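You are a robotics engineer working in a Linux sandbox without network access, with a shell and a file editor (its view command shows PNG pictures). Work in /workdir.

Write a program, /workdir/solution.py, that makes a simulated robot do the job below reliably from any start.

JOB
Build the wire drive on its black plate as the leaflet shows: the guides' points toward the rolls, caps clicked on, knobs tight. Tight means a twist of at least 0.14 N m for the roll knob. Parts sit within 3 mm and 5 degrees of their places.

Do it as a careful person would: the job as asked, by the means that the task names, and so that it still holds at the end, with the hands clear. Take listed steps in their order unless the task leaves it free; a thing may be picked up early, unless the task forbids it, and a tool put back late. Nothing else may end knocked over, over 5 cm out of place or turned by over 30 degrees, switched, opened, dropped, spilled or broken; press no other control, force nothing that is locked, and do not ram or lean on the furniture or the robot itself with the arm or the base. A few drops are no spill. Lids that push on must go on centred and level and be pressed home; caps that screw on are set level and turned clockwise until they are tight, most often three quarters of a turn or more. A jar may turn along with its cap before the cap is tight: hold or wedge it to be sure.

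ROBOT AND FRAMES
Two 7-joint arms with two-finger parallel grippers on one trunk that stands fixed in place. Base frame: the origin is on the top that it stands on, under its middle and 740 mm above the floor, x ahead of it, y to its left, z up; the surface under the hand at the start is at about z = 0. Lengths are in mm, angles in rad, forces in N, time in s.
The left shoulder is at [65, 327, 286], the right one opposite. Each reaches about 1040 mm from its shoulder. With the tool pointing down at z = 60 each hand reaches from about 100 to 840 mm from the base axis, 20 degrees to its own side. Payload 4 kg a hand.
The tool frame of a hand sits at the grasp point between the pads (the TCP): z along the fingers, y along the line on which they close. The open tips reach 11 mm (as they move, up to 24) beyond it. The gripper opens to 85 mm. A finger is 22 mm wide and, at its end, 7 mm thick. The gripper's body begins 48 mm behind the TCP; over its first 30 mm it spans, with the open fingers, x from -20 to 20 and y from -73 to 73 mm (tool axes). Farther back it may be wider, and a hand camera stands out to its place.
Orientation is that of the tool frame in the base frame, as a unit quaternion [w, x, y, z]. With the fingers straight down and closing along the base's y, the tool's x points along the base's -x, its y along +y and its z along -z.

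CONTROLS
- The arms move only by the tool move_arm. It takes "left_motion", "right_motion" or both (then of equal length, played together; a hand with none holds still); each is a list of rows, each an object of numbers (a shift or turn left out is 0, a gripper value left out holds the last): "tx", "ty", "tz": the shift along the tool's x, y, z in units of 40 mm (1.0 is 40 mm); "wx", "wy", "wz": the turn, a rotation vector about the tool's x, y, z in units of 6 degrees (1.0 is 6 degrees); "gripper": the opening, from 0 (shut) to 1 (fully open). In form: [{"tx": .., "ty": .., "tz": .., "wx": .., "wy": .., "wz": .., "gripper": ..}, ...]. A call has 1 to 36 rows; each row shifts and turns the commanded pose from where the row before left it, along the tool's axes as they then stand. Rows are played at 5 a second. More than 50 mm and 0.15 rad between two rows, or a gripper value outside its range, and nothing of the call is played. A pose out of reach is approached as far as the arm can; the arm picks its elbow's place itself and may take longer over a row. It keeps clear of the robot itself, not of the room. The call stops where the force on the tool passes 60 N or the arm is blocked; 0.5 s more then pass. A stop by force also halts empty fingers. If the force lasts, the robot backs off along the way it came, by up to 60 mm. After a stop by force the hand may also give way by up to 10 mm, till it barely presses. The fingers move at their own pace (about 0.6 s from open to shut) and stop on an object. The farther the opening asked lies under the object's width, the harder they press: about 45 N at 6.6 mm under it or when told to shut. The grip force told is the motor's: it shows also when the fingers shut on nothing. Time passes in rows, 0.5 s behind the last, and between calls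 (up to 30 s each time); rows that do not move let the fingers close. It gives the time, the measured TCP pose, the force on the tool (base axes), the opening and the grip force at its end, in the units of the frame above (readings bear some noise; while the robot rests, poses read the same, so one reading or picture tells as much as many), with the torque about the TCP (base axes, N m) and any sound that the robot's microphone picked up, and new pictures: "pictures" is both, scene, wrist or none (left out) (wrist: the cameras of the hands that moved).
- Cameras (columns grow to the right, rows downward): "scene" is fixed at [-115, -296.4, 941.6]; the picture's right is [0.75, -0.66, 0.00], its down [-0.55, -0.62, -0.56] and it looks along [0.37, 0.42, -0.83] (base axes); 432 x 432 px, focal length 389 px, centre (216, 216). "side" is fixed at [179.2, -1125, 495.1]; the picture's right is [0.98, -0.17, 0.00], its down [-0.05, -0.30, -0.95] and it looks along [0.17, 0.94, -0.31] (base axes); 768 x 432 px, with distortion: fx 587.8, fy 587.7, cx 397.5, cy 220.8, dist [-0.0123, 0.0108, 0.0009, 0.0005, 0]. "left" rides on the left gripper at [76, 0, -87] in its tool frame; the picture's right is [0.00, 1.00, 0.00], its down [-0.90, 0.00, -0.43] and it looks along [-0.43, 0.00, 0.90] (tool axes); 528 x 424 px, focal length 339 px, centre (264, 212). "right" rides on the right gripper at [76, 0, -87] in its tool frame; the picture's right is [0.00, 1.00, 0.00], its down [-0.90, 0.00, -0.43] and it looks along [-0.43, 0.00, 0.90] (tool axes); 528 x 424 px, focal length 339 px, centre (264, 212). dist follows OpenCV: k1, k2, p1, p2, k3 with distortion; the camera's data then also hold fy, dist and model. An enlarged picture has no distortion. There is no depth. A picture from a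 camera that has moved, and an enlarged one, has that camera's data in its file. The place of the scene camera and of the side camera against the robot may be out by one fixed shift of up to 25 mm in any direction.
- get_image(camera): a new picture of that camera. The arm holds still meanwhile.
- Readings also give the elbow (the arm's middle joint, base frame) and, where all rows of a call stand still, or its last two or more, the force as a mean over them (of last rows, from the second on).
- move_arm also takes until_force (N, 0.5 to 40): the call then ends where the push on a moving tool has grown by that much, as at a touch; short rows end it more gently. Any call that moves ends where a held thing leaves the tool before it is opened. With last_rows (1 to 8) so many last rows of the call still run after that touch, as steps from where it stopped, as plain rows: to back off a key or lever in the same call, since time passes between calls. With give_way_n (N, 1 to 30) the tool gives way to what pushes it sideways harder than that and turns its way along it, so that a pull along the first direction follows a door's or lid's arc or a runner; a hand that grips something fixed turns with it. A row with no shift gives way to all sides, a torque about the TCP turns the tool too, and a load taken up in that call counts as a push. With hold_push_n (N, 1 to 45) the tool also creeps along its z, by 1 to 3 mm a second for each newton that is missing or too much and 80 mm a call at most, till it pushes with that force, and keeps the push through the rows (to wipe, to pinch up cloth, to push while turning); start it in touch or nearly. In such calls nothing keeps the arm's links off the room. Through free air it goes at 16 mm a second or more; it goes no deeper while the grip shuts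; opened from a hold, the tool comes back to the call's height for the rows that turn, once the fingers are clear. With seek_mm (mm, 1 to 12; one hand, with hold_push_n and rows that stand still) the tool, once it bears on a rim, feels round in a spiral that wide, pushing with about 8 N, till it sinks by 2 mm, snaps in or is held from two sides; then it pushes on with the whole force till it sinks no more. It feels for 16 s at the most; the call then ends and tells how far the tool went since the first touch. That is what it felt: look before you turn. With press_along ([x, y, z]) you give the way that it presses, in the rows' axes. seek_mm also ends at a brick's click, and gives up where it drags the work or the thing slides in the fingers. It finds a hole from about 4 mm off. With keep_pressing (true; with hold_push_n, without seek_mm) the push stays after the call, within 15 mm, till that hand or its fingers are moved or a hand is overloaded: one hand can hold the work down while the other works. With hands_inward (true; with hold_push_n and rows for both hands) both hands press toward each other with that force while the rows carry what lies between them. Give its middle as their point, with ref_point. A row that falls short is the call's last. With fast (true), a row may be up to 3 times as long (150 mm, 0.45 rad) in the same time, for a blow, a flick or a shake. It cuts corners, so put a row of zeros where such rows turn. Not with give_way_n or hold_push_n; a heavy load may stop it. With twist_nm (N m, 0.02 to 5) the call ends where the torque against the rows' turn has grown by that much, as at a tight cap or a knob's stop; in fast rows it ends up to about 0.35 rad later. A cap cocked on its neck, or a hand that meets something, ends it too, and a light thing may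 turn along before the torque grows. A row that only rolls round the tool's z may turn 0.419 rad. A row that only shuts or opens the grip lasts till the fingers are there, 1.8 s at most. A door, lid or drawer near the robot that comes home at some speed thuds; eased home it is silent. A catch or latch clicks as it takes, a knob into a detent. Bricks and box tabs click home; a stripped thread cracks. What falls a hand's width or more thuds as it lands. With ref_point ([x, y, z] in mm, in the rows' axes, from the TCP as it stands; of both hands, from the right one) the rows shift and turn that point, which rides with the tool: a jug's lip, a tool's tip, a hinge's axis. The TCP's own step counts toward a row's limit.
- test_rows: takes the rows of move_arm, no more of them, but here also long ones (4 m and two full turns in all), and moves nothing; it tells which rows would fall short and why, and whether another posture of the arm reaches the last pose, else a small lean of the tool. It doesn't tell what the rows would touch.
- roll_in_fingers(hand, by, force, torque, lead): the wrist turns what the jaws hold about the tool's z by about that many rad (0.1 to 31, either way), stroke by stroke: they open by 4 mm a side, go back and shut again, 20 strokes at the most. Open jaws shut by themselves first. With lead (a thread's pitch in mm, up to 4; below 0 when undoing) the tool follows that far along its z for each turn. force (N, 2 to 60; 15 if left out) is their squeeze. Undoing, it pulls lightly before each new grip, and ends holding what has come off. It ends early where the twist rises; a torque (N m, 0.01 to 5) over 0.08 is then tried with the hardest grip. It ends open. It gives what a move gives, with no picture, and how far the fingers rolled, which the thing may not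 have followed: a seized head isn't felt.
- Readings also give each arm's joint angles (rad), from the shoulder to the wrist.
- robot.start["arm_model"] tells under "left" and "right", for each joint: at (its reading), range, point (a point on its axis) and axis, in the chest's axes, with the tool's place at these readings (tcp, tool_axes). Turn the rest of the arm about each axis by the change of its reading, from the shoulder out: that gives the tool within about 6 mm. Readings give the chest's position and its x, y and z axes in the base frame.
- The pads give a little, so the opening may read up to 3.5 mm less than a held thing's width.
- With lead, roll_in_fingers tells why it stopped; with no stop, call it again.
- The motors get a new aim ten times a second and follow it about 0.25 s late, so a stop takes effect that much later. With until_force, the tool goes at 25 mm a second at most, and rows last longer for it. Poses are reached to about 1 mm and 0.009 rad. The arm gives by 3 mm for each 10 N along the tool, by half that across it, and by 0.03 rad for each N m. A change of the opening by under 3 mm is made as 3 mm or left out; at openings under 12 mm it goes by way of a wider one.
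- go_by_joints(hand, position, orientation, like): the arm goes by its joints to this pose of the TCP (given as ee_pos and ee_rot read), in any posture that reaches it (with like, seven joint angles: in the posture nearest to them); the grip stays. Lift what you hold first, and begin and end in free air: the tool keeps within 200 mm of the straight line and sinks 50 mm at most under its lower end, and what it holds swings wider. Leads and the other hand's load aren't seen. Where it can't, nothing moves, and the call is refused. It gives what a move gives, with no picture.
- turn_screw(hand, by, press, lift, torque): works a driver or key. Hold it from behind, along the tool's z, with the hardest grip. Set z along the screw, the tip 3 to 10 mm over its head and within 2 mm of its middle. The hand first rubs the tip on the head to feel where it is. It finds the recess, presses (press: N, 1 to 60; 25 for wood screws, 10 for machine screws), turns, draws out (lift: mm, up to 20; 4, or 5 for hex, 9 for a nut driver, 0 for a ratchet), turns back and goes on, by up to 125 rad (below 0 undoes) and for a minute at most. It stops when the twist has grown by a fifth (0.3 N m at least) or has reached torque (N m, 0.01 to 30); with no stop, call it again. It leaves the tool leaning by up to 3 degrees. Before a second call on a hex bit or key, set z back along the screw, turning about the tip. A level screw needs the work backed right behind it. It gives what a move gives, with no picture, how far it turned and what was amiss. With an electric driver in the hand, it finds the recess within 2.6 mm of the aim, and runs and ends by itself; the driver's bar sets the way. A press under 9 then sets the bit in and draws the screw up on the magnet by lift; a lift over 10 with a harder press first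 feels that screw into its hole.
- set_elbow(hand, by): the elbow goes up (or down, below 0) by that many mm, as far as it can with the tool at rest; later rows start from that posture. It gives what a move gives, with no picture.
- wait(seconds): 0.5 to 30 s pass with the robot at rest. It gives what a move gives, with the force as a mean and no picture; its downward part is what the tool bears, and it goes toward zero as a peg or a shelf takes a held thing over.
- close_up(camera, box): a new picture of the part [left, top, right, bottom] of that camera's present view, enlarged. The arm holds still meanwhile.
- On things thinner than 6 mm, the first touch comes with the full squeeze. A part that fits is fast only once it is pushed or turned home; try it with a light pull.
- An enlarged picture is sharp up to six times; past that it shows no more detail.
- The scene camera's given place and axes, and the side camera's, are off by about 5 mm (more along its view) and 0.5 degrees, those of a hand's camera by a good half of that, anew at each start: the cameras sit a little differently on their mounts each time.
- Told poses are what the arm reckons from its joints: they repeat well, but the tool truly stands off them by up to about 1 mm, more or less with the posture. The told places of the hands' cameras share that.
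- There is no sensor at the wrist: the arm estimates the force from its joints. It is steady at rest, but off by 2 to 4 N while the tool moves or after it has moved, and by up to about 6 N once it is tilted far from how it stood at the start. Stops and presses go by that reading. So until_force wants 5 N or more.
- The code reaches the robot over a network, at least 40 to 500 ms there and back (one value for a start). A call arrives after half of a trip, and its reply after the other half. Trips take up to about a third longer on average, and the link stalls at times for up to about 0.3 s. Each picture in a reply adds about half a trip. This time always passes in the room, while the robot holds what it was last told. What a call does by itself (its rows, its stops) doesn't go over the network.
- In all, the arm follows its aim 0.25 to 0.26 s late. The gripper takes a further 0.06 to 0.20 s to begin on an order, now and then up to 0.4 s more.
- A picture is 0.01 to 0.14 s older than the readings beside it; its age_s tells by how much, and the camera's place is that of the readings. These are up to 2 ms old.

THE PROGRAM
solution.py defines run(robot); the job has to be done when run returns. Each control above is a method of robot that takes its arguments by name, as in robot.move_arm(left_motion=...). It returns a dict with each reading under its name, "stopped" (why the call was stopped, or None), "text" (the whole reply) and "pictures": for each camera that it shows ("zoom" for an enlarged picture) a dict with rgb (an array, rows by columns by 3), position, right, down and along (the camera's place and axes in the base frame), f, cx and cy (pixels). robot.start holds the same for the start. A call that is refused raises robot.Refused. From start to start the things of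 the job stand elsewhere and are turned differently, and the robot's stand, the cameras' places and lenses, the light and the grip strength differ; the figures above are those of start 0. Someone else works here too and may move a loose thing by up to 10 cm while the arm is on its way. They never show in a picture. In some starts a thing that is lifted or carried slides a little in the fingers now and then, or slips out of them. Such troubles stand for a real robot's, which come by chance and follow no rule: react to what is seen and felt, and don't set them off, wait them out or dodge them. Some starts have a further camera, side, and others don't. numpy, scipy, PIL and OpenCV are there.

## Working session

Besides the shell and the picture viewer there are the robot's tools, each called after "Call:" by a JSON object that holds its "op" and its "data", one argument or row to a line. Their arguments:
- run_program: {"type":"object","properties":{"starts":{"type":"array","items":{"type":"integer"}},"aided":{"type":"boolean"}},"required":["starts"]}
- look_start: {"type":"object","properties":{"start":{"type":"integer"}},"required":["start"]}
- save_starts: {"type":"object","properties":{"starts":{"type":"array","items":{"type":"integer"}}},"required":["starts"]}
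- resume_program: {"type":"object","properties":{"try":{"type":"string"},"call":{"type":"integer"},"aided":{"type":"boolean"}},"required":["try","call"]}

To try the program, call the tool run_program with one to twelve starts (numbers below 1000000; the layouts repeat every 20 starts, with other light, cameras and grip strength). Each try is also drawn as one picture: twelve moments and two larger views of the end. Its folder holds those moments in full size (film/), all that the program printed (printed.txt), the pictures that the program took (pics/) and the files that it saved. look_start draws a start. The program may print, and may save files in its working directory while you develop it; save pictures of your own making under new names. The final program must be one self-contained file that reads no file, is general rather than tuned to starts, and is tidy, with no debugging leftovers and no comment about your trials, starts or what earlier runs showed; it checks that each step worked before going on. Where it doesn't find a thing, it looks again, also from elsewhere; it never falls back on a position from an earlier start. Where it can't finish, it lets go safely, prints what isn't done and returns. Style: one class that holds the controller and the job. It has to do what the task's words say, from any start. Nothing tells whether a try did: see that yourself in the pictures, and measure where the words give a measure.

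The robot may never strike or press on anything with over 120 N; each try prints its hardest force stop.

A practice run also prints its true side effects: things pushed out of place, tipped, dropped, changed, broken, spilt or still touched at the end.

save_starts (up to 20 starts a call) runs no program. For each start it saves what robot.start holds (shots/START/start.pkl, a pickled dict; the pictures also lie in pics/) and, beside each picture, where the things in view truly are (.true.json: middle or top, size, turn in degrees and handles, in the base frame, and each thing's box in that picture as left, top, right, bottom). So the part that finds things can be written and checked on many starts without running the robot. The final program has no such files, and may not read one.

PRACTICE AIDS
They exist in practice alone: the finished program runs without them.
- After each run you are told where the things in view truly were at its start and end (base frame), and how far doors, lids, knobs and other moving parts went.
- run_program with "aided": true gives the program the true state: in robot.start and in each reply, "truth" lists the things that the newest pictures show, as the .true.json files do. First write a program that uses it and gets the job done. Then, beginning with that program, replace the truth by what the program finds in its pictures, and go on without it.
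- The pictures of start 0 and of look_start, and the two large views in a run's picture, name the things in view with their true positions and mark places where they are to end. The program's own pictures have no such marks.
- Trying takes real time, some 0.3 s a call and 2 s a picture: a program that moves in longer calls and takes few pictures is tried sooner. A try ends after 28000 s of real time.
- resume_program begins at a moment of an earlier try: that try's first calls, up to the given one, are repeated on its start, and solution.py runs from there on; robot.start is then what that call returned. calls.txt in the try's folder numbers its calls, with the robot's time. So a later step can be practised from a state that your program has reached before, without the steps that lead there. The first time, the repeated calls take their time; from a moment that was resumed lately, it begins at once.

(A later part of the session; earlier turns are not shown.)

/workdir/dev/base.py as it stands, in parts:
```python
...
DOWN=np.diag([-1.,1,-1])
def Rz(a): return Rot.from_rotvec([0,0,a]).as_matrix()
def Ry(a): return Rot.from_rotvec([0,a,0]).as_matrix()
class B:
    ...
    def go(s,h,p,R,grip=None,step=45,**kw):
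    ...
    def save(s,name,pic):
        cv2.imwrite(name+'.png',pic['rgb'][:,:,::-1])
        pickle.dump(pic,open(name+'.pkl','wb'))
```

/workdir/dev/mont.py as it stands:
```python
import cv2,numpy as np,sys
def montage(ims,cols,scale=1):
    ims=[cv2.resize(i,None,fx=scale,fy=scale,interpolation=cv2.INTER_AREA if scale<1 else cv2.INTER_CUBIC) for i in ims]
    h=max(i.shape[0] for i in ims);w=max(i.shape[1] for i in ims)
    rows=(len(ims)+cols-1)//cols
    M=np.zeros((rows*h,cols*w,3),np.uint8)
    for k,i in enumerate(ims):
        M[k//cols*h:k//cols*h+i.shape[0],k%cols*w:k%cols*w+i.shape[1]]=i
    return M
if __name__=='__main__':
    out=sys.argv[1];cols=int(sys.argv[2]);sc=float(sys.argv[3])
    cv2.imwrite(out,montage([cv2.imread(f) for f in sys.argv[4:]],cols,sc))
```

View /workdir/dev/m1.png

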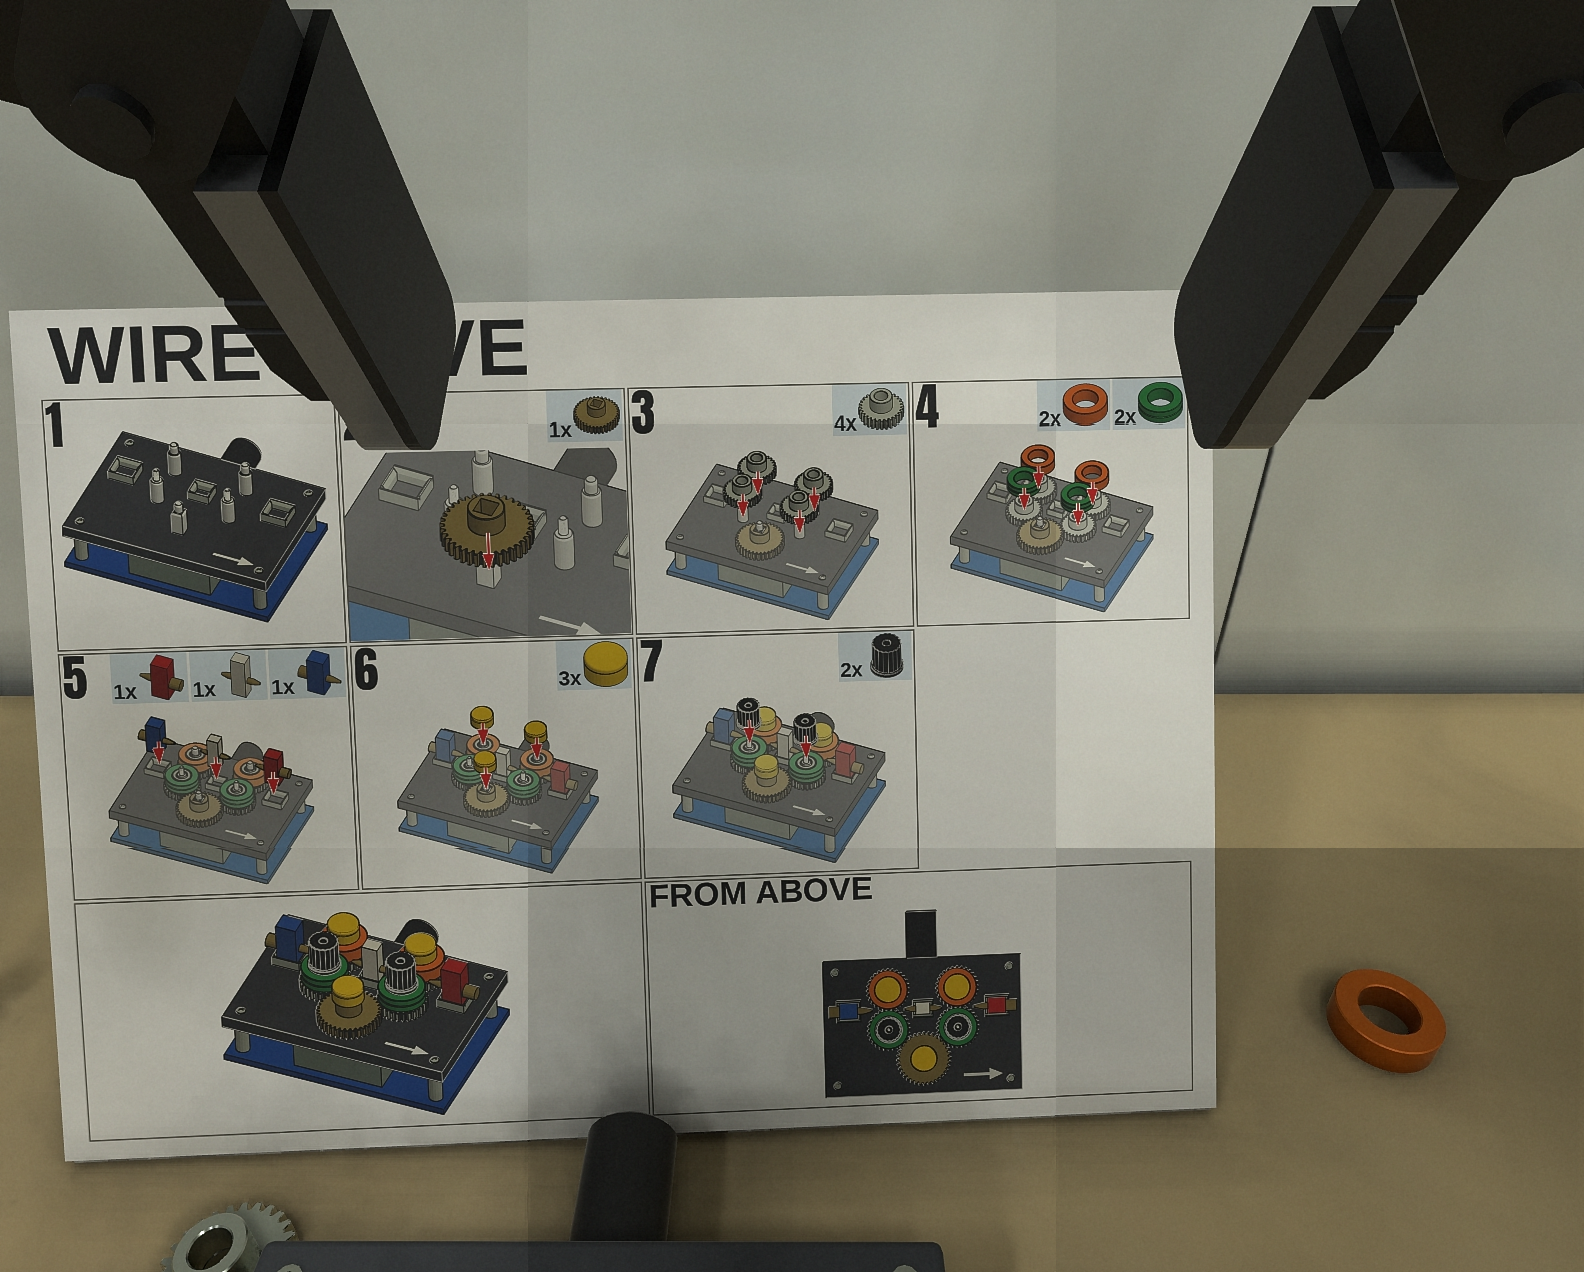

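```bash
cd /workdir; P=runs/002_start0/pics; python3 dev/mont.py dev/m1.png 2 1.5 $P/011_right.png $P/013_zoom.png $P/015_right.png $P/016_zoom.png; cat runs/002_start0/printed.txt | head -c 2600
```

```text
[{'name': 'drive gear', 'centre': [203.0, 44.0, 12.0], 'size': [52.0, 52.0, 24.0], 'yaw': 70.0, 'tilt': 0, 'foot_top_z': [0.0, 24.0]}, {'name': 'roll gear', 'centre': [382.0, 409.0, 12.0], 'size': [40.0, 40.0, 24.0], 'yaw': -43.0, 'tilt': 0, 'foot_top_z': [0.0, 24.0]}, {'name': 'grooved feed roll', 'centre': [422.0, -119.0, 7.0], 'size': [40.0, 40.0, 13.0], 'yaw': 32.0, 'tilt': 0, 'foot_top_z': [0.0, 13.0]}, {'name': 'roll gear', 'centre': [280.0, 545.0, 12.0], 'size': [40.0, 40.0, 24.0], 'yaw': 132.0, 'tilt': 0, 'foot_top_z': [0.0, 24.0]}, {'name': 'grooved feed roll', 'centre': [114.0, -76.0, 7.0], 'size': [40.0, 40.0, 13.0], 'yaw': -138.0, 'tilt': 0, 'foot_top_z': [0.0, 13.0]}, {'name': 'roll gear', 'centre': [153.0, 138.0, 12.0], 'size': [40.0, 40.0, 24.0], 'yaw': 49.0, 'tilt': 0, 'foot_top_z': [0.0, 24.0]}, {'name': 'plain feed roll', 'centre': [552.0, -204.0, 7.0], 'size': [40.0, 40.0, 13.0], 'yaw': 137.0, 'tilt': 0, 'foot_top_z': [0.0, 13.0]}, {'name': 'roll gear', 'centre': [456.0, 219.0, 12.0], 'size': [40.0, 40.0, 24.0], 'yaw': 84.0, 'tilt': 0, 'foot_top_z': [0.0, 24.0]}, {'name': 'plain feed roll', 'centre': [139.0, -216.0, 7.0], 'size': [40.0, 40.0, 13.0], 'yaw': 78.0, 'tilt': 0, 'foot_top_z': [0.0, 13.0]}, {'name': 'inlet wire guide', 'centre': [276.0, 319.0, 21.0], 'size': [44.0, 16.0, 42.0], 'yaw': 89.0, 'tilt': 0, 'foot_top_z': [0.0, 42.0]}, {'name': 'middle wire guide', 'centre': [555.0, 386.0, 21.0], 'size': [38.0, 12.0, 42.0], 'yaw': 71.0, 'tilt': 0, 'foot_top_z': [0.0, 42.0]}, {'name': 'outlet wire guide', 'centre': [229.0, 142.0, 21.0], 'size':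 [44.0, 16.0, 42.0], 'yaw': -172.0, 'tilt': 0, 'foot_top_z': [0.0, 42.0]}, {'name': 'roll knob', 'centre': [290.0, -129.0, 14.0], 'size': [28.0, 28.0, 28.0], 'yaw': -48.0, 'tilt': 0, 'foot_top_z': [0.0, 28.0]}, {'name': 'roll knob', 'centre': [410.0, -314.0, 14.0], 'size': [28.0, 28.0, 28.0], 'yaw': 60.0, 'tilt': 0, 'foot_top_z': [0.0, 28.0]}, {'name': 'axle cap', 'centre': [353.0, -86.0, 8.0], 'size': [27.0, 27.0, 15.0], 'yaw': -173.0, 'tilt': 0, 'foot_top_z': [0.0, 15.0]}, {'name': 'axle cap', 'centre': [189.0, -41.0, 8.0], 'size': [27.0, 27.0, 15.0], 'yaw': -24.0, 'tilt': 0, 'foot_top_z': [0.0, 15.0]}]
t: 1.5
left_ee_pos: [418.2, 346.5, 312.0]
left_ee_rot: [0.001, 0.001, 1.0, 0.0]
left_wrist_force: [0.1, -0.1, -0.3]
left_torque: [0.01, 0.02, 0.03]
left_width: 85.0
left_grip_force: 0.0
left_joint angles: [2.079, -0.78, 1.276, 1.73, 0.744, 1.66, 2.314]
left_elbow: [210.0, 580.0, 588.9]
right_ee_pos: [399.6, 29.7, 330.1]
right_ee_rot: [0.275, 0.001, 0.962, 0.001]
right_wrist_force: [1.3, 0.7, -
```

View /workdir/dev/m1.png

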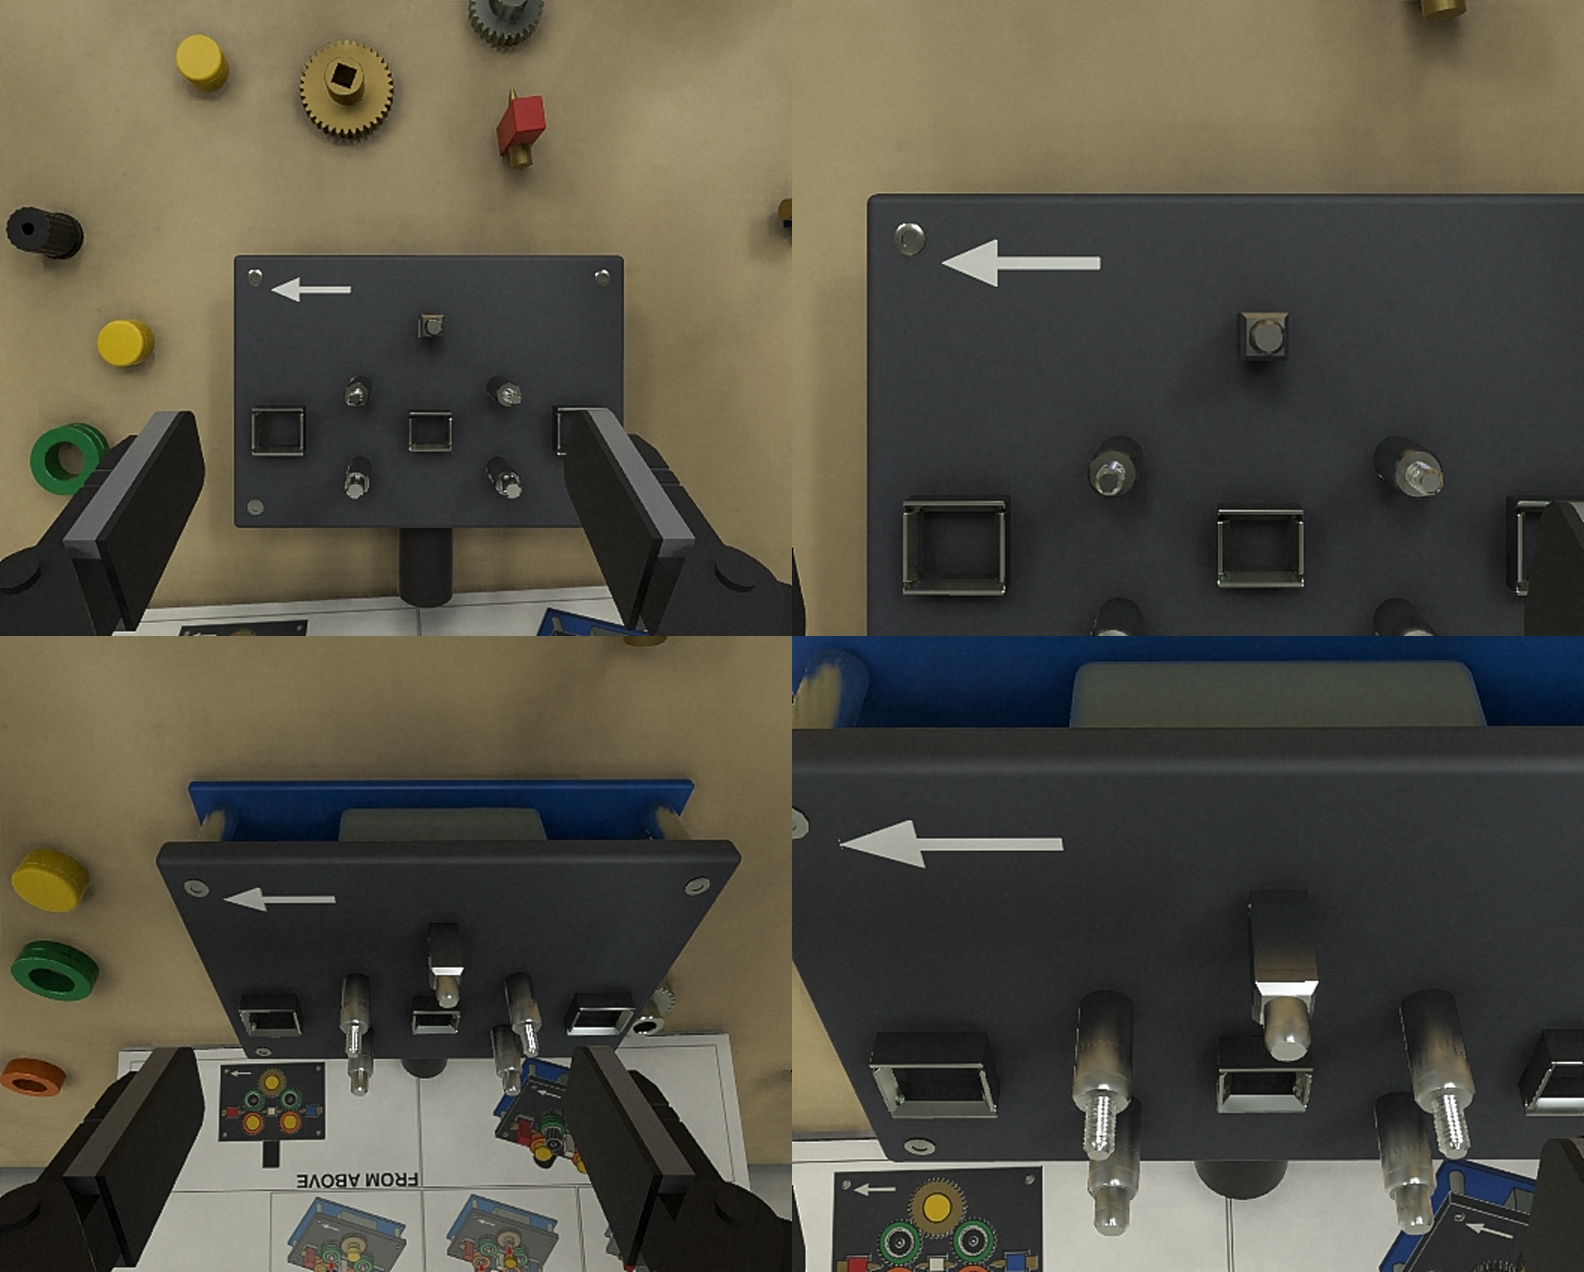

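View /workdir/runs/002_start0/film.png

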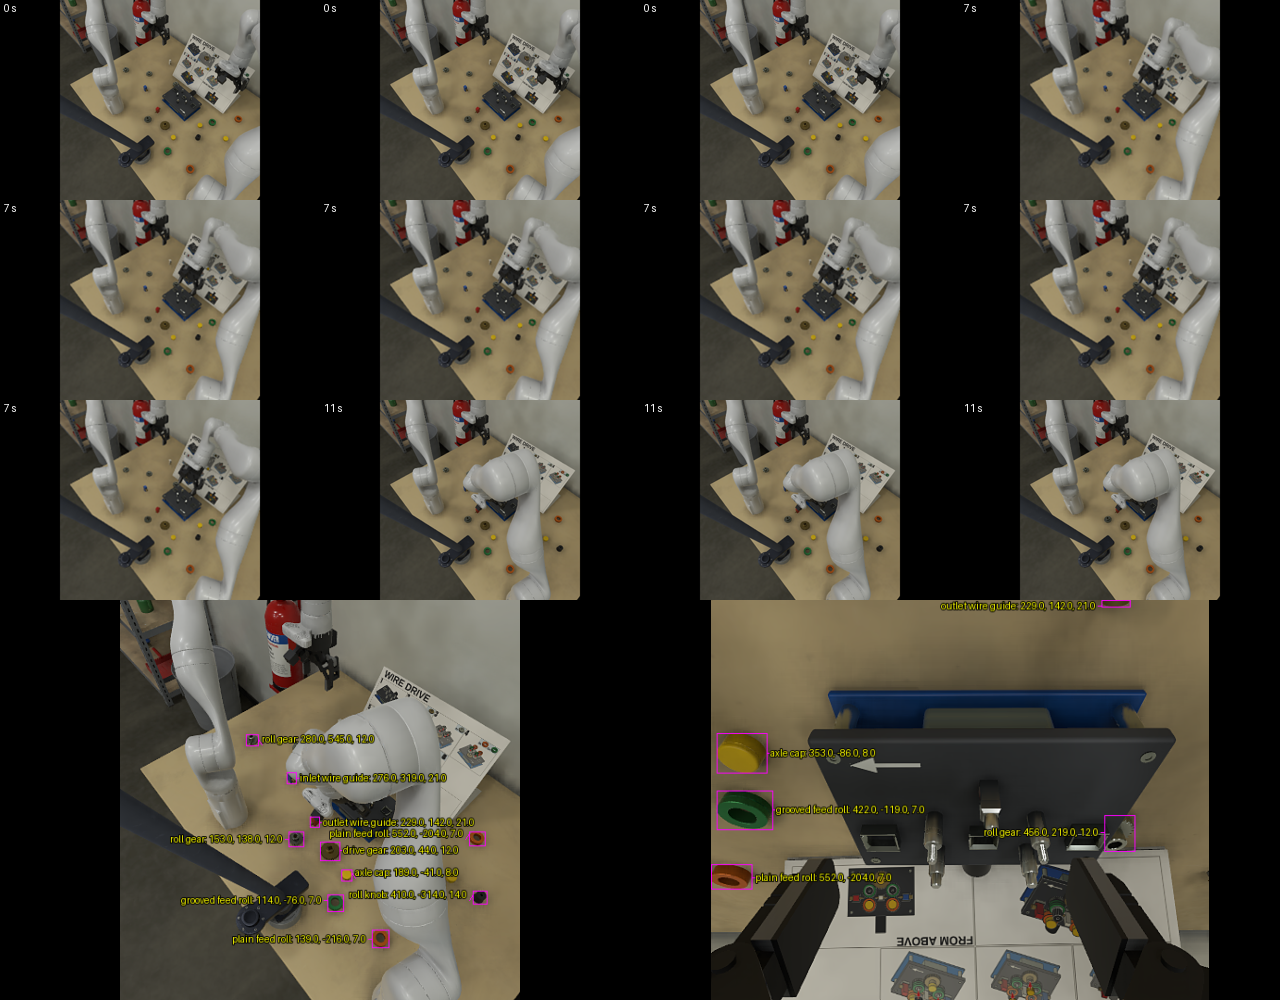

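```bash
cd /workdir; cat >> dev/base.py <<'E'
CAM=np.array([76.,0,-87]); CAMT=np.arctan2(0.43,0.9028)
def view(target,dist,yaw,tilt):
    """tilt: camera's angle from straight down (deg); yaw: deg"""
    R=Rz(np.radians(yaw))@Ry(CAMT-np.radians(tilt))@DOWN
    along=R@np.array([-np.sin(CAMT),0,np.cos(CAMT)])
    c=np.array(target,float)-dist*along
    return c-R@CAM,R
def proj(pic,P):
    d=np.asarray(P,float)-pic['position']
    z=d@pic['along']
    return np.stack([pic['cx']+pic['f']*(d@pic['right'])/z,pic['cy']+pic['f']*(d@pic['down'])/z],-1)
def zoom_at(b,h,pic,P,k):
    u,v=proj(pic,P); w,hh=528/k,424/k
    u=min(max(u,w/2),528-w/2); v=min(max(v,hh/2),424-hh/2)
    return b.r.close_up(camera=h,box=[float(u-w/2),float(v-hh/2),float(u+w/2),float(v+hh/2)])['pictures']['zoom']
E
cat dev/base.py > solution.py; cat >> solution.py <<'E'
def run(robot):
    b=B(robot)
    C=np.array([380,68,50.])
    b.go('left',[300,450,330],DOWN)
    n=0
    for dist,yaw,tilt in [(240,0,25),(240,0,0),(240,0,55),(260,60,55),(260,90,60),(240,90,25),(280,135,25),(300,180,10),(240,-45,30),(240,-75,50),(200,0,25),(300,0,25)]:
        p,R=view(C,dist,yaw,tilt)
        r=b.go('right',p,R,pictures='wrist')
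        print(dist,yaw,tilt,p.round(1),r['right_ee_pos'],r['right_joint angles'],r.get("right joints allow a turn about the tool's z of"))
        pic=r['pictures']['right']
        b.save(f'v{n}',pic)
        b.save(f'z{n}',zoom_at(b,'right',pic,C+[0,0,10],3))
        if n in(2,4):
            for k,P in enumerate([[350,68,70],[378,32,70],[378,102,70],[415,32,70],[395,-5,55],[395,68,55]]):
                b.save(f'zz{n}_{k}',zoom_at(b,'right',pic,P,6))
        n+=1
E
```

```text
(no output)
```

Call:
{"op": "run_program", "data": {
  "starts": [0]
}}

```text
start 0: the program ran to its end; ended at 37 s after 37 calls; force stops 0; side effects: none; picture: runs/003_start0/film.png
truly, at the start (base frame, mm): drive gear middle [203.0, 44.0, 12.0], turned 70.0 degrees; roll gear middle [382.0, 409.0, 12.0], turned -43.0 degrees; grooved feed roll middle [422.0, -119.0, 7.0], turned 32.0 degrees; roll gear middle [280.0, 545.0, 12.0], turned 132.0 degrees; grooved feed roll middle [114.0, -76.0, 7.0], turned -138.0 degrees; roll gear middle [153.0, 138.0, 12.0], turned 49.0 degrees; plain feed roll middle [552.0, -204.0, 7.0], turned 137.0 degrees; roll gear middle [456.0, 219.0, 12.0], turned 84.0 degrees; plain feed roll middle [139.0, -216.0, 7.0], turned 78.0 degrees; inlet wire guide middle [276.0, 319.0, 21.0], turned 89.0 degrees; middle wire guide middle [555.0, 386.0, 21.0], turned 71.0 degrees; outlet wire guide middle [229.0, 142.0, 21.0], turned -172.0 degrees; roll knob middle [290.0, -129.0, 14.0], turned -48.0 degrees; roll knob middle [410.0, -314.0, 14.0], turned 60.0 degrees; axle cap middle [353.0, -86.0, 8.0], turned -173.0 degrees; axle cap middle [189.0, -41.0, 8.0], turned -24.0 degrees
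truly, at the end (base frame, mm): drive gear middle [203.0, 44.0, 12.0], turned 70.0 degrees; roll gear middle [382.0, 409.0, 12.0], turned -43.0 degrees; grooved feed roll middle [422.0, -119.0, 7.0], turned 32.0 degrees; roll gear middle [280.0, 545.0, 12.0], turned 132.0 degrees; grooved feed roll middle [114.0, -76.0, 7.0], turned -138.0 degrees; roll gear middle [153.0, 138.0, 12.0], turned 49.0 degrees; plain feed roll middle [552.0, -204.0, 7.0], turned 137.0 degrees; roll gear middle [456.0, 219.0, 12.0], turned 84.0 degrees; plain feed roll middle [139.0, -216.0, 7.0], turned 78.0 degrees; inlet wire guide middle [276.0, 319.0, 21.0], turned 89.0 degrees; middle wire guide middle [555.0, 386.0, 21.0], turned 71.0 degrees; outlet wire guide middle [229.0, 142.0, 21.0], turned -172.0 degrees; roll knob middle [290.0, -129.0, 14.0], turned -48.0 degrees; roll knob middle [410.0, -314.0, 14.0], turned 60.0 degrees; axle cap middle [353.0, -86.0, 8.0], turned -173.0 degrees; axle cap middle [189.0, -41.0, 8.0], turned -24.0 degrees
240 0 25 [353.9  68.  179.9] [353.6, 69.1, 180.1] [0.628, 0.616, -0.497, 1.508, 0.307, 1.101, 1.951] [6.109, -1.745]
240 0 0 [411.2  68.  178.8] [411.3, 67.1, 179.5] [0.457, 0.955, -0.574, 0.974, 0.115, 1.595, 2.246] [5.934, -1.222]
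240 0 55 [292.4  68.  149.4] [292.8, 67.2, 148.5] [1.381, 0.497, 0.019, 1.927, 0.752, 0.764, 1.206] [4.189, -2.094]
260 60 55 [328.  -22.  160.9] [328.0, -21.0, 161.7] [0.094, 0.319, -0.78, 2.339, 0.997, 0.113, 2.436] [6.283, -1.047]
260 90 60 [380.  -45.2 151.4] [380.1, -46.0, 150.6] [-0.51, 1.244, -1.679, 2.135, 1.285, 0.887, 3.063] [6.283, 0.0]
240 90 25 [380.   41.9 179.9] [379.9, 42.2, 180.1] [0.211, 1.021, -1.426, 1.499, 1.0, 1.499, 3.065] [6.283, 0.0]
280 135 25 [410.4  37.6 216.1] [386.2, 40.9, 188.6] [0.295, 1.431, -2.035, 1.487, 1.452, 2.049, 3.06] [6.283, 0.0]
300 180 10 [382.1  68.  241.3] [386.3, 41.0, 188.9] [0.3, 1.428, -2.028, 1.487, 1.454, 2.053, 3.065] [6.283, 0.0]
240 -45 30 [353.6  94.4 177.1] [353.3, 94.2, 177.4] [0.398, 1.061, -1.424, 1.417, 1.089, 1.576, 0.588] [5.236, -2.618]
240 -75 50 [359.7 143.9 156.7] [358.8, 144.1, 156.8] [0.862, 1.159, -1.0, 0.81, 1.014, 1.901, 0.328] [3.665, -2.793]
200 0 25 [370.8  68.  143.6] [370.5, 68.0, 142.9] [0.258, 1.119, -1.447, 1.525, 1.11, 1.468, 1.415] [6.109, -1.745]
300 0 25 [328.5  68.  234.3] [329.1, 68.5, 235.4] [0.302, 0.972, -1.532, 1.45, 0.963, 1.609, 1.381] [5.236, -1.745]
```

```bash
cd /workdir; ls runs/003_start0 | head -80 | tr '\n' ' '; R=runs/003_start0; python3 dev/mont.py dev/m1.png 3 1 $R/zz2_{0,1,2,3,4,5}.png $R/zz4_{0,1,2,3,4,5}.png;  python3 dev/mont.py dev/m2.png 4 0.8 $R/v{0,1,2,3,4,5,6,7,8,9,10,11}.png
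```

```text
calls.txt film film.png pics printed.txt solution.py v0.pkl v0.png v1.pkl v1.png v10.pkl v10.png v11.pkl v11.png v2.pkl v2.png v3.pkl v3.png v4.pkl v4.png v5.pkl v5.png v6.pkl v6.png v7.pkl v7.png v8.pkl v8.png v9.pkl v9.png z0.pkl z0.png z1.pkl z1.png z10.pkl z10.png z11.pkl z11.png z2.pkl z2.png z3.pkl z3.png z4.pkl z4.png z5.pkl z5.png z6.pkl z6.png z7.pkl z7.png z8.pkl z8.png z9.pkl z9.png zz2_0.pkl zz2_0.png zz2_1.pkl zz2_1.png zz2_2.pkl zz2_2.png zz2_3.pkl zz2_3.png zz2_4.pkl zz2_4.png zz2_5.pkl zz2_5.png zz4_0.pkl zz4_0.png zz4_1.pkl zz4_1.png zz4_2.pkl zz4_2.png zz4_3.pkl zz4_3.png zz4_4.pkl zz4_4.png zz4_5.pkl zz4_5.png 
```

View /workdir/dev/m1.png

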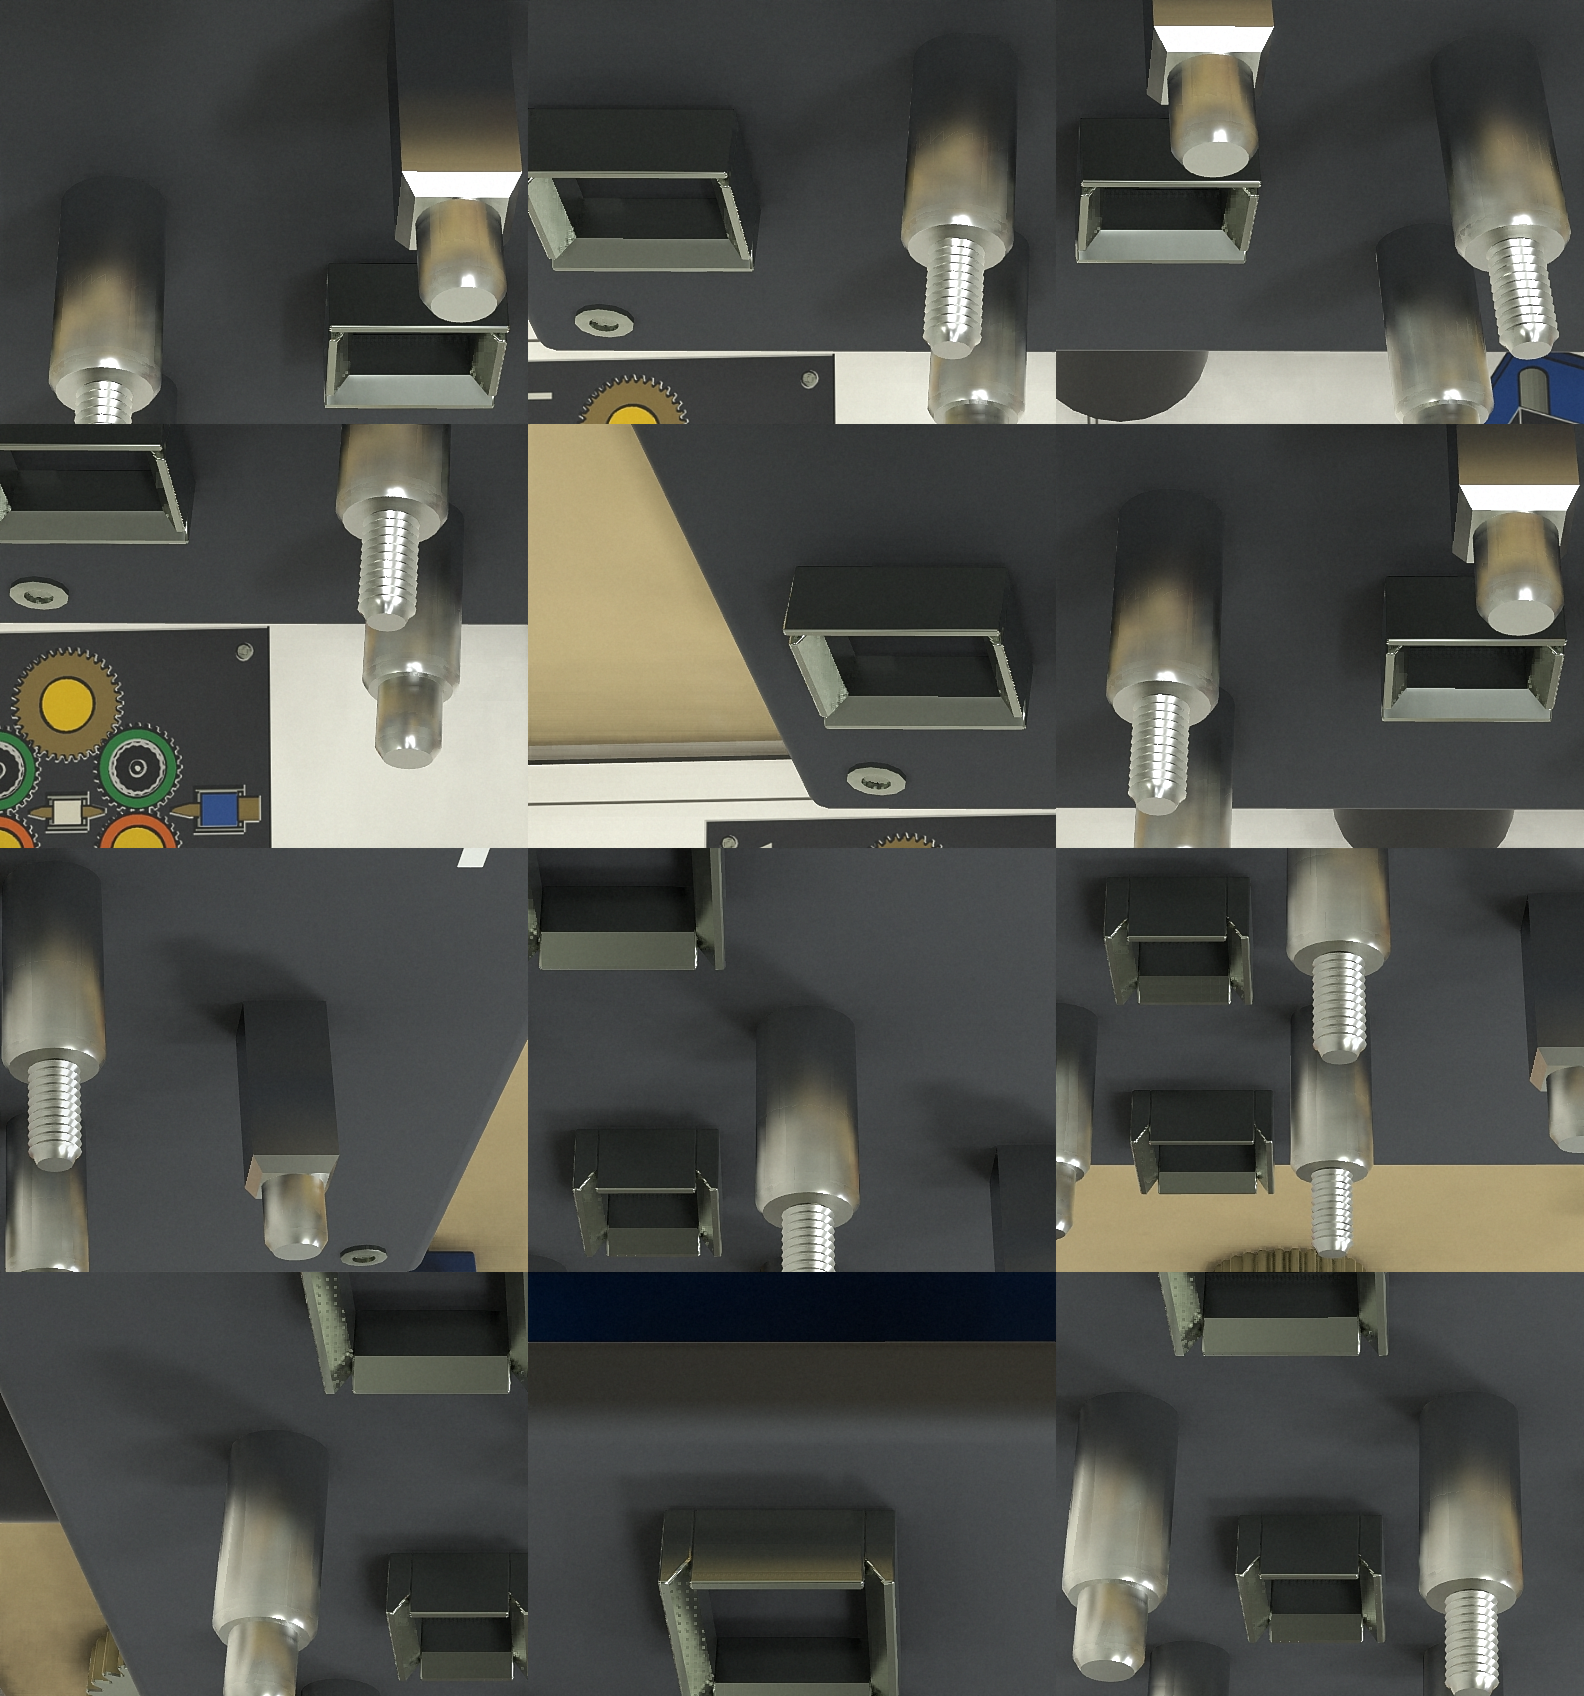

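View /workdir/dev/m2.png

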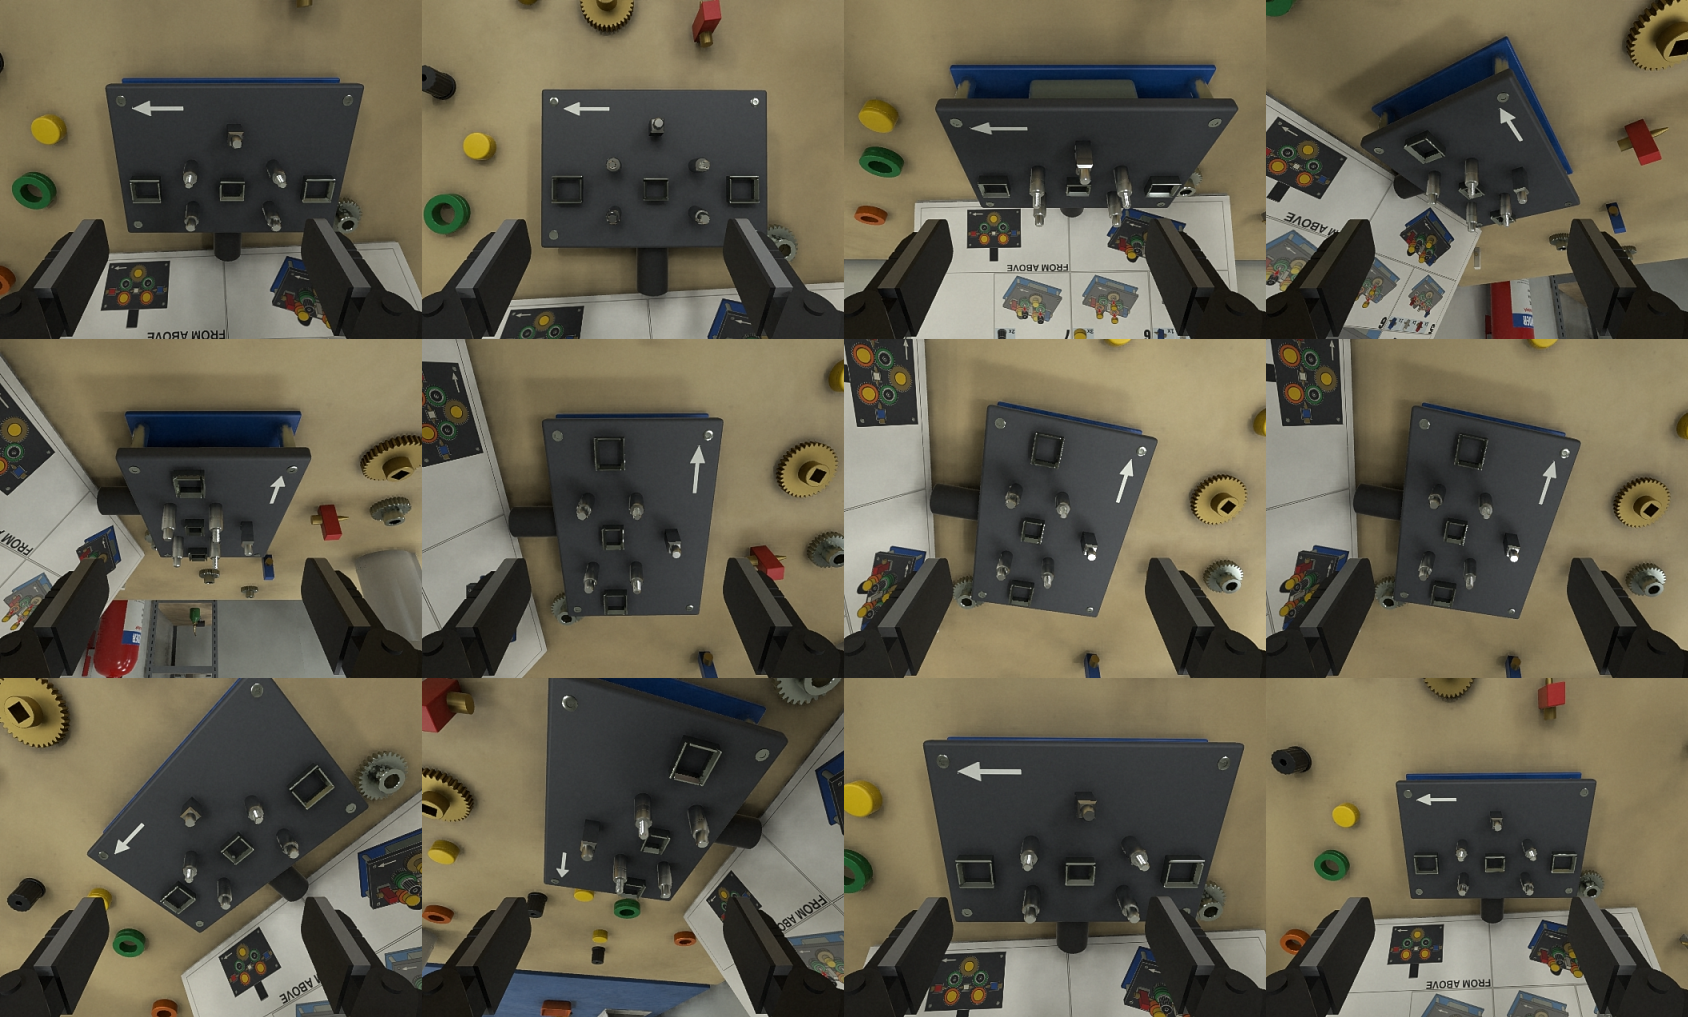

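```bash
cd /workdir; cat dev/base.py > solution.py; cat >> solution.py <<'E'
def run(robot):
    b=B(robot)
    T=robot.start['truth']
    def find(name,k=0): return [t for t in T if t['name']==name][k]
    # the left hand shows, the right hand looks
    jobs=[('left',find('drive gear'),18,0),('left',find('roll gear',0),18,0),('left',find('inlet wire guide'),34,None),('left',find('middle wire guide'),34,None),('left',find('outlet wire guide'),34,None),
          ('right',find('grooved feed roll'),12,0),('right',find('plain feed roll',0),12,0),('right',find('roll knob',0),20,0),('right',find('axle cap',0),12,0)]
    for n,(h,t,gz,yaw) in enumerate(jobs):
        o='right' if h=='left' else 'left'
        sg=1 if h=='left' else -1
        c=np.array(t['centre'])
        if yaw is None:
            yaw=(t['yaw']+90)%180-90
        R=Rz(np.radians(yaw))@DOWN
        if n in(0,5):
            b.go(o,[330,-sg*330,300],DOWN)
        b.go(h,[c[0],c[1],200],R,grip=85)
        r=b.go(h,[c[0],c[1],70],R,pictures='wrist')
        b.save(f'p{n}_a',zoom_at(b,h,r['pictures'][h],c,4))
        r=b.go(h,[c[0],c[1],max(gz,22)],R,grip=60)
        b.last=r=robot.move_arm(**{h+'_motion':[{'gripper':0}]})
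        print(t['name'],r[h+'_width'],r[h+'_grip_force'],r[h+'_ee_pos'],r[h+'_wrist_force'])
        b.go(h,[c[0],c[1],200],R)
        S=np.array([330,sg*80,260.])
        r=b.go(h,S,DOWN,pictures='wrist')
        b.save(f'p{n}_w',r['pictures'][h])
        b.save(f'p{n}_h',zoom_at(b,h,r['pictures'][h],S+[0,0,-5],2))
        # side view
        p,Rv=view(S+[0,0,-8],230,sg*50,88)
        r=b.go(o,p,Rv,pictures='wrist')
        b.save(f'p{n}_v',r['pictures'][o])
        b.save(f'p{n}_s',zoom_at(b,o,r['pictures'][o],S+[0,0,-8],5))
        # underside
        ax=np.array([np.sin(np.radians(sg*50)),-np.cos(np.radians(sg*50)),0])
        R2=Rot.from_rotvec(-ax*np.radians(50)).as_matrix()@DOWN
        b.go(h,S,R2)
        b.save(f'p{n}_u',zoom_at(b,o,r['pictures'][o],S+8*R2[:,2],5))
        b.go(h,S,DOWN)
        b.go(o,[330,-sg*330,300],DOWN)
        b.go(h,[c[0],c[1],200],R)
        b.go(h,[c[0],c[1],max(gz,22)],R)
        b.last=r=robot.move_arm(**{h+'_motion':[{'gripper':0.7}]})
        b.go(h,[c[0],c[1],200],R)
E
```

```text
(no output)
```

Call:
{"op": "run_program", "data": {
  "starts": [0],
  "aided": true
}}

```text
start 0: the program ran to its end; ended at 272 s after 164 calls; force stops 0; side effects: none; picture: runs/004_start0/film.png
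truly, at the start (base frame, mm): drive gear middle [203.0, 44.0, 12.0], turned 70.0 degrees; roll gear middle [382.0, 409.0, 12.0], turned -43.0 degrees; grooved feed roll middle [422.0, -119.0, 7.0], turned 32.0 degrees; roll gear middle [280.0, 545.0, 12.0], turned 132.0 degrees; grooved feed roll middle [114.0, -76.0, 7.0], turned -138.0 degrees; roll gear middle [153.0, 138.0, 12.0], turned 49.0 degrees; plain feed roll middle [552.0, -204.0, 7.0], turned 137.0 degrees; roll gear middle [456.0, 219.0, 12.0], turned 84.0 degrees; plain feed roll middle [139.0, -216.0, 7.0], turned 78.0 degrees; inlet wire guide middle [276.0, 319.0, 21.0], turned 89.0 degrees; middle wire guide middle [555.0, 386.0, 21.0], turned 71.0 degrees; outlet wire guide middle [229.0, 142.0, 21.0], turned -172.0 degrees; roll knob middle [290.0, -129.0, 14.0], turned -48.0 degrees; roll knob middle [410.0, -314.0, 14.0], turned 60.0 degrees; axle cap middle [353.0, -86.0, 8.0], turned -173.0 degrees; axle cap middle [189.0, -41.0, 8.0], turned -24.0 degrees
truly, at the end (base frame, mm): drive gear middle [205.0, 44.0, 12.0], turned 69.0 degrees; roll gear middle [381.0, 409.0, 12.0], turned -43.0 degrees; grooved feed roll middle [422.0, -119.0, 7.0], turned 33.0 degrees; roll gear middle [280.0, 545.0, 12.0], turned 132.0 degrees; grooved feed roll middle [114.0, -76.0, 7.0], turned -138.0 degrees; roll gear middle [153.0, 138.0, 12.0], turned 49.0 degrees; plain feed roll middle [553.0, -204.0, 7.0], turned 137.0 degrees; roll gear middle [456.0, 219.0, 12.0], turned 84.0 degrees; plain feed roll middle [139.0, -216.0, 7.0], turned 78.0 degrees; inlet wire guide middle [277.0, 318.0, 21.0], turned 90.0 degrees; middle wire guide middle [554.0, 385.0, 21.0], turned 71.0 degrees; outlet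 wire guide middle [229.0, 143.0, 21.0], turned -172.0 degrees; roll knob middle [280.0, -195.0, 14.0], turned -59.0 degrees; roll knob middle [410.0, -314.0, 14.0], turned 60.0 degrees; axle cap middle [353.0, -87.0, 8.0], turned -173.0 degrees; axle cap middle [189.0, -41.0, 8.0], turned -24.0 degrees
drive gear 52.3 44.5 [202.7, 43.7, 22.7] [0.7, 0.0, 1.0]
roll gear 40.6 44.8 [383.0, 409.3, 22.2] [0.7, -1.1, 1.5]
inlet wire guide 0.0 32.0 [276.5, 318.8, 69.0] [-0.2, -1.9, -1.1]
middle wire guide 12.1 45.2 [555.0, 385.9, 33.5] [0.6, -0.2, -0.1]
outlet wire guide 16.0 44.7 [229.3, 141.6, 33.7] [1.0, -1.1, -0.2]
grooved feed roll 39.4 44.3 [422.3, -118.8, 22.9] [-0.3, 0.9, 2.3]
plain feed roll 40.2 44.1 [552.2, -204.7, 22.7] [1.0, 2.5, 3.3]
roll knob 0.0 32.0 [288.8, -129.2, 23.8] [0.2, 1.2, 3.0]
axle cap 26.9 45.0 [353.4, -86.4, 23.9] [-0.1, 0.0, 4.8]
```

```bash
cd /workdir; R=runs/004_start0; python3 dev/mont.py dev/m1.png 4 0.8 $(for n in 0 1 3 4; do echo $R/p${n}_{a,h,s,u}.png; done);  python3 dev/mont.py dev/m2.png 4 0.8 $(for n in 5 6 8 2; do echo $R/p${n}_{a,h,s,u}.png; done); cat $R/calls.txt | sed -n 36,50p
```

```text
36 64.9 s move_arm
37 66.4 s move_arm
38 69.6 s move_arm
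39 72.4 s move_arm
40 72.8 s close_up
41 74.1 s move_arm
42 75.7 s move_arm
43 77.2 s move_arm
44 80.7 s move_arm
45 81.1 s close_up
46 85.0 s move_arm
47 85.4 s close_up
48 87.6 s move_arm
49 87.9 s close_up
50 90.1 s move_arm
```

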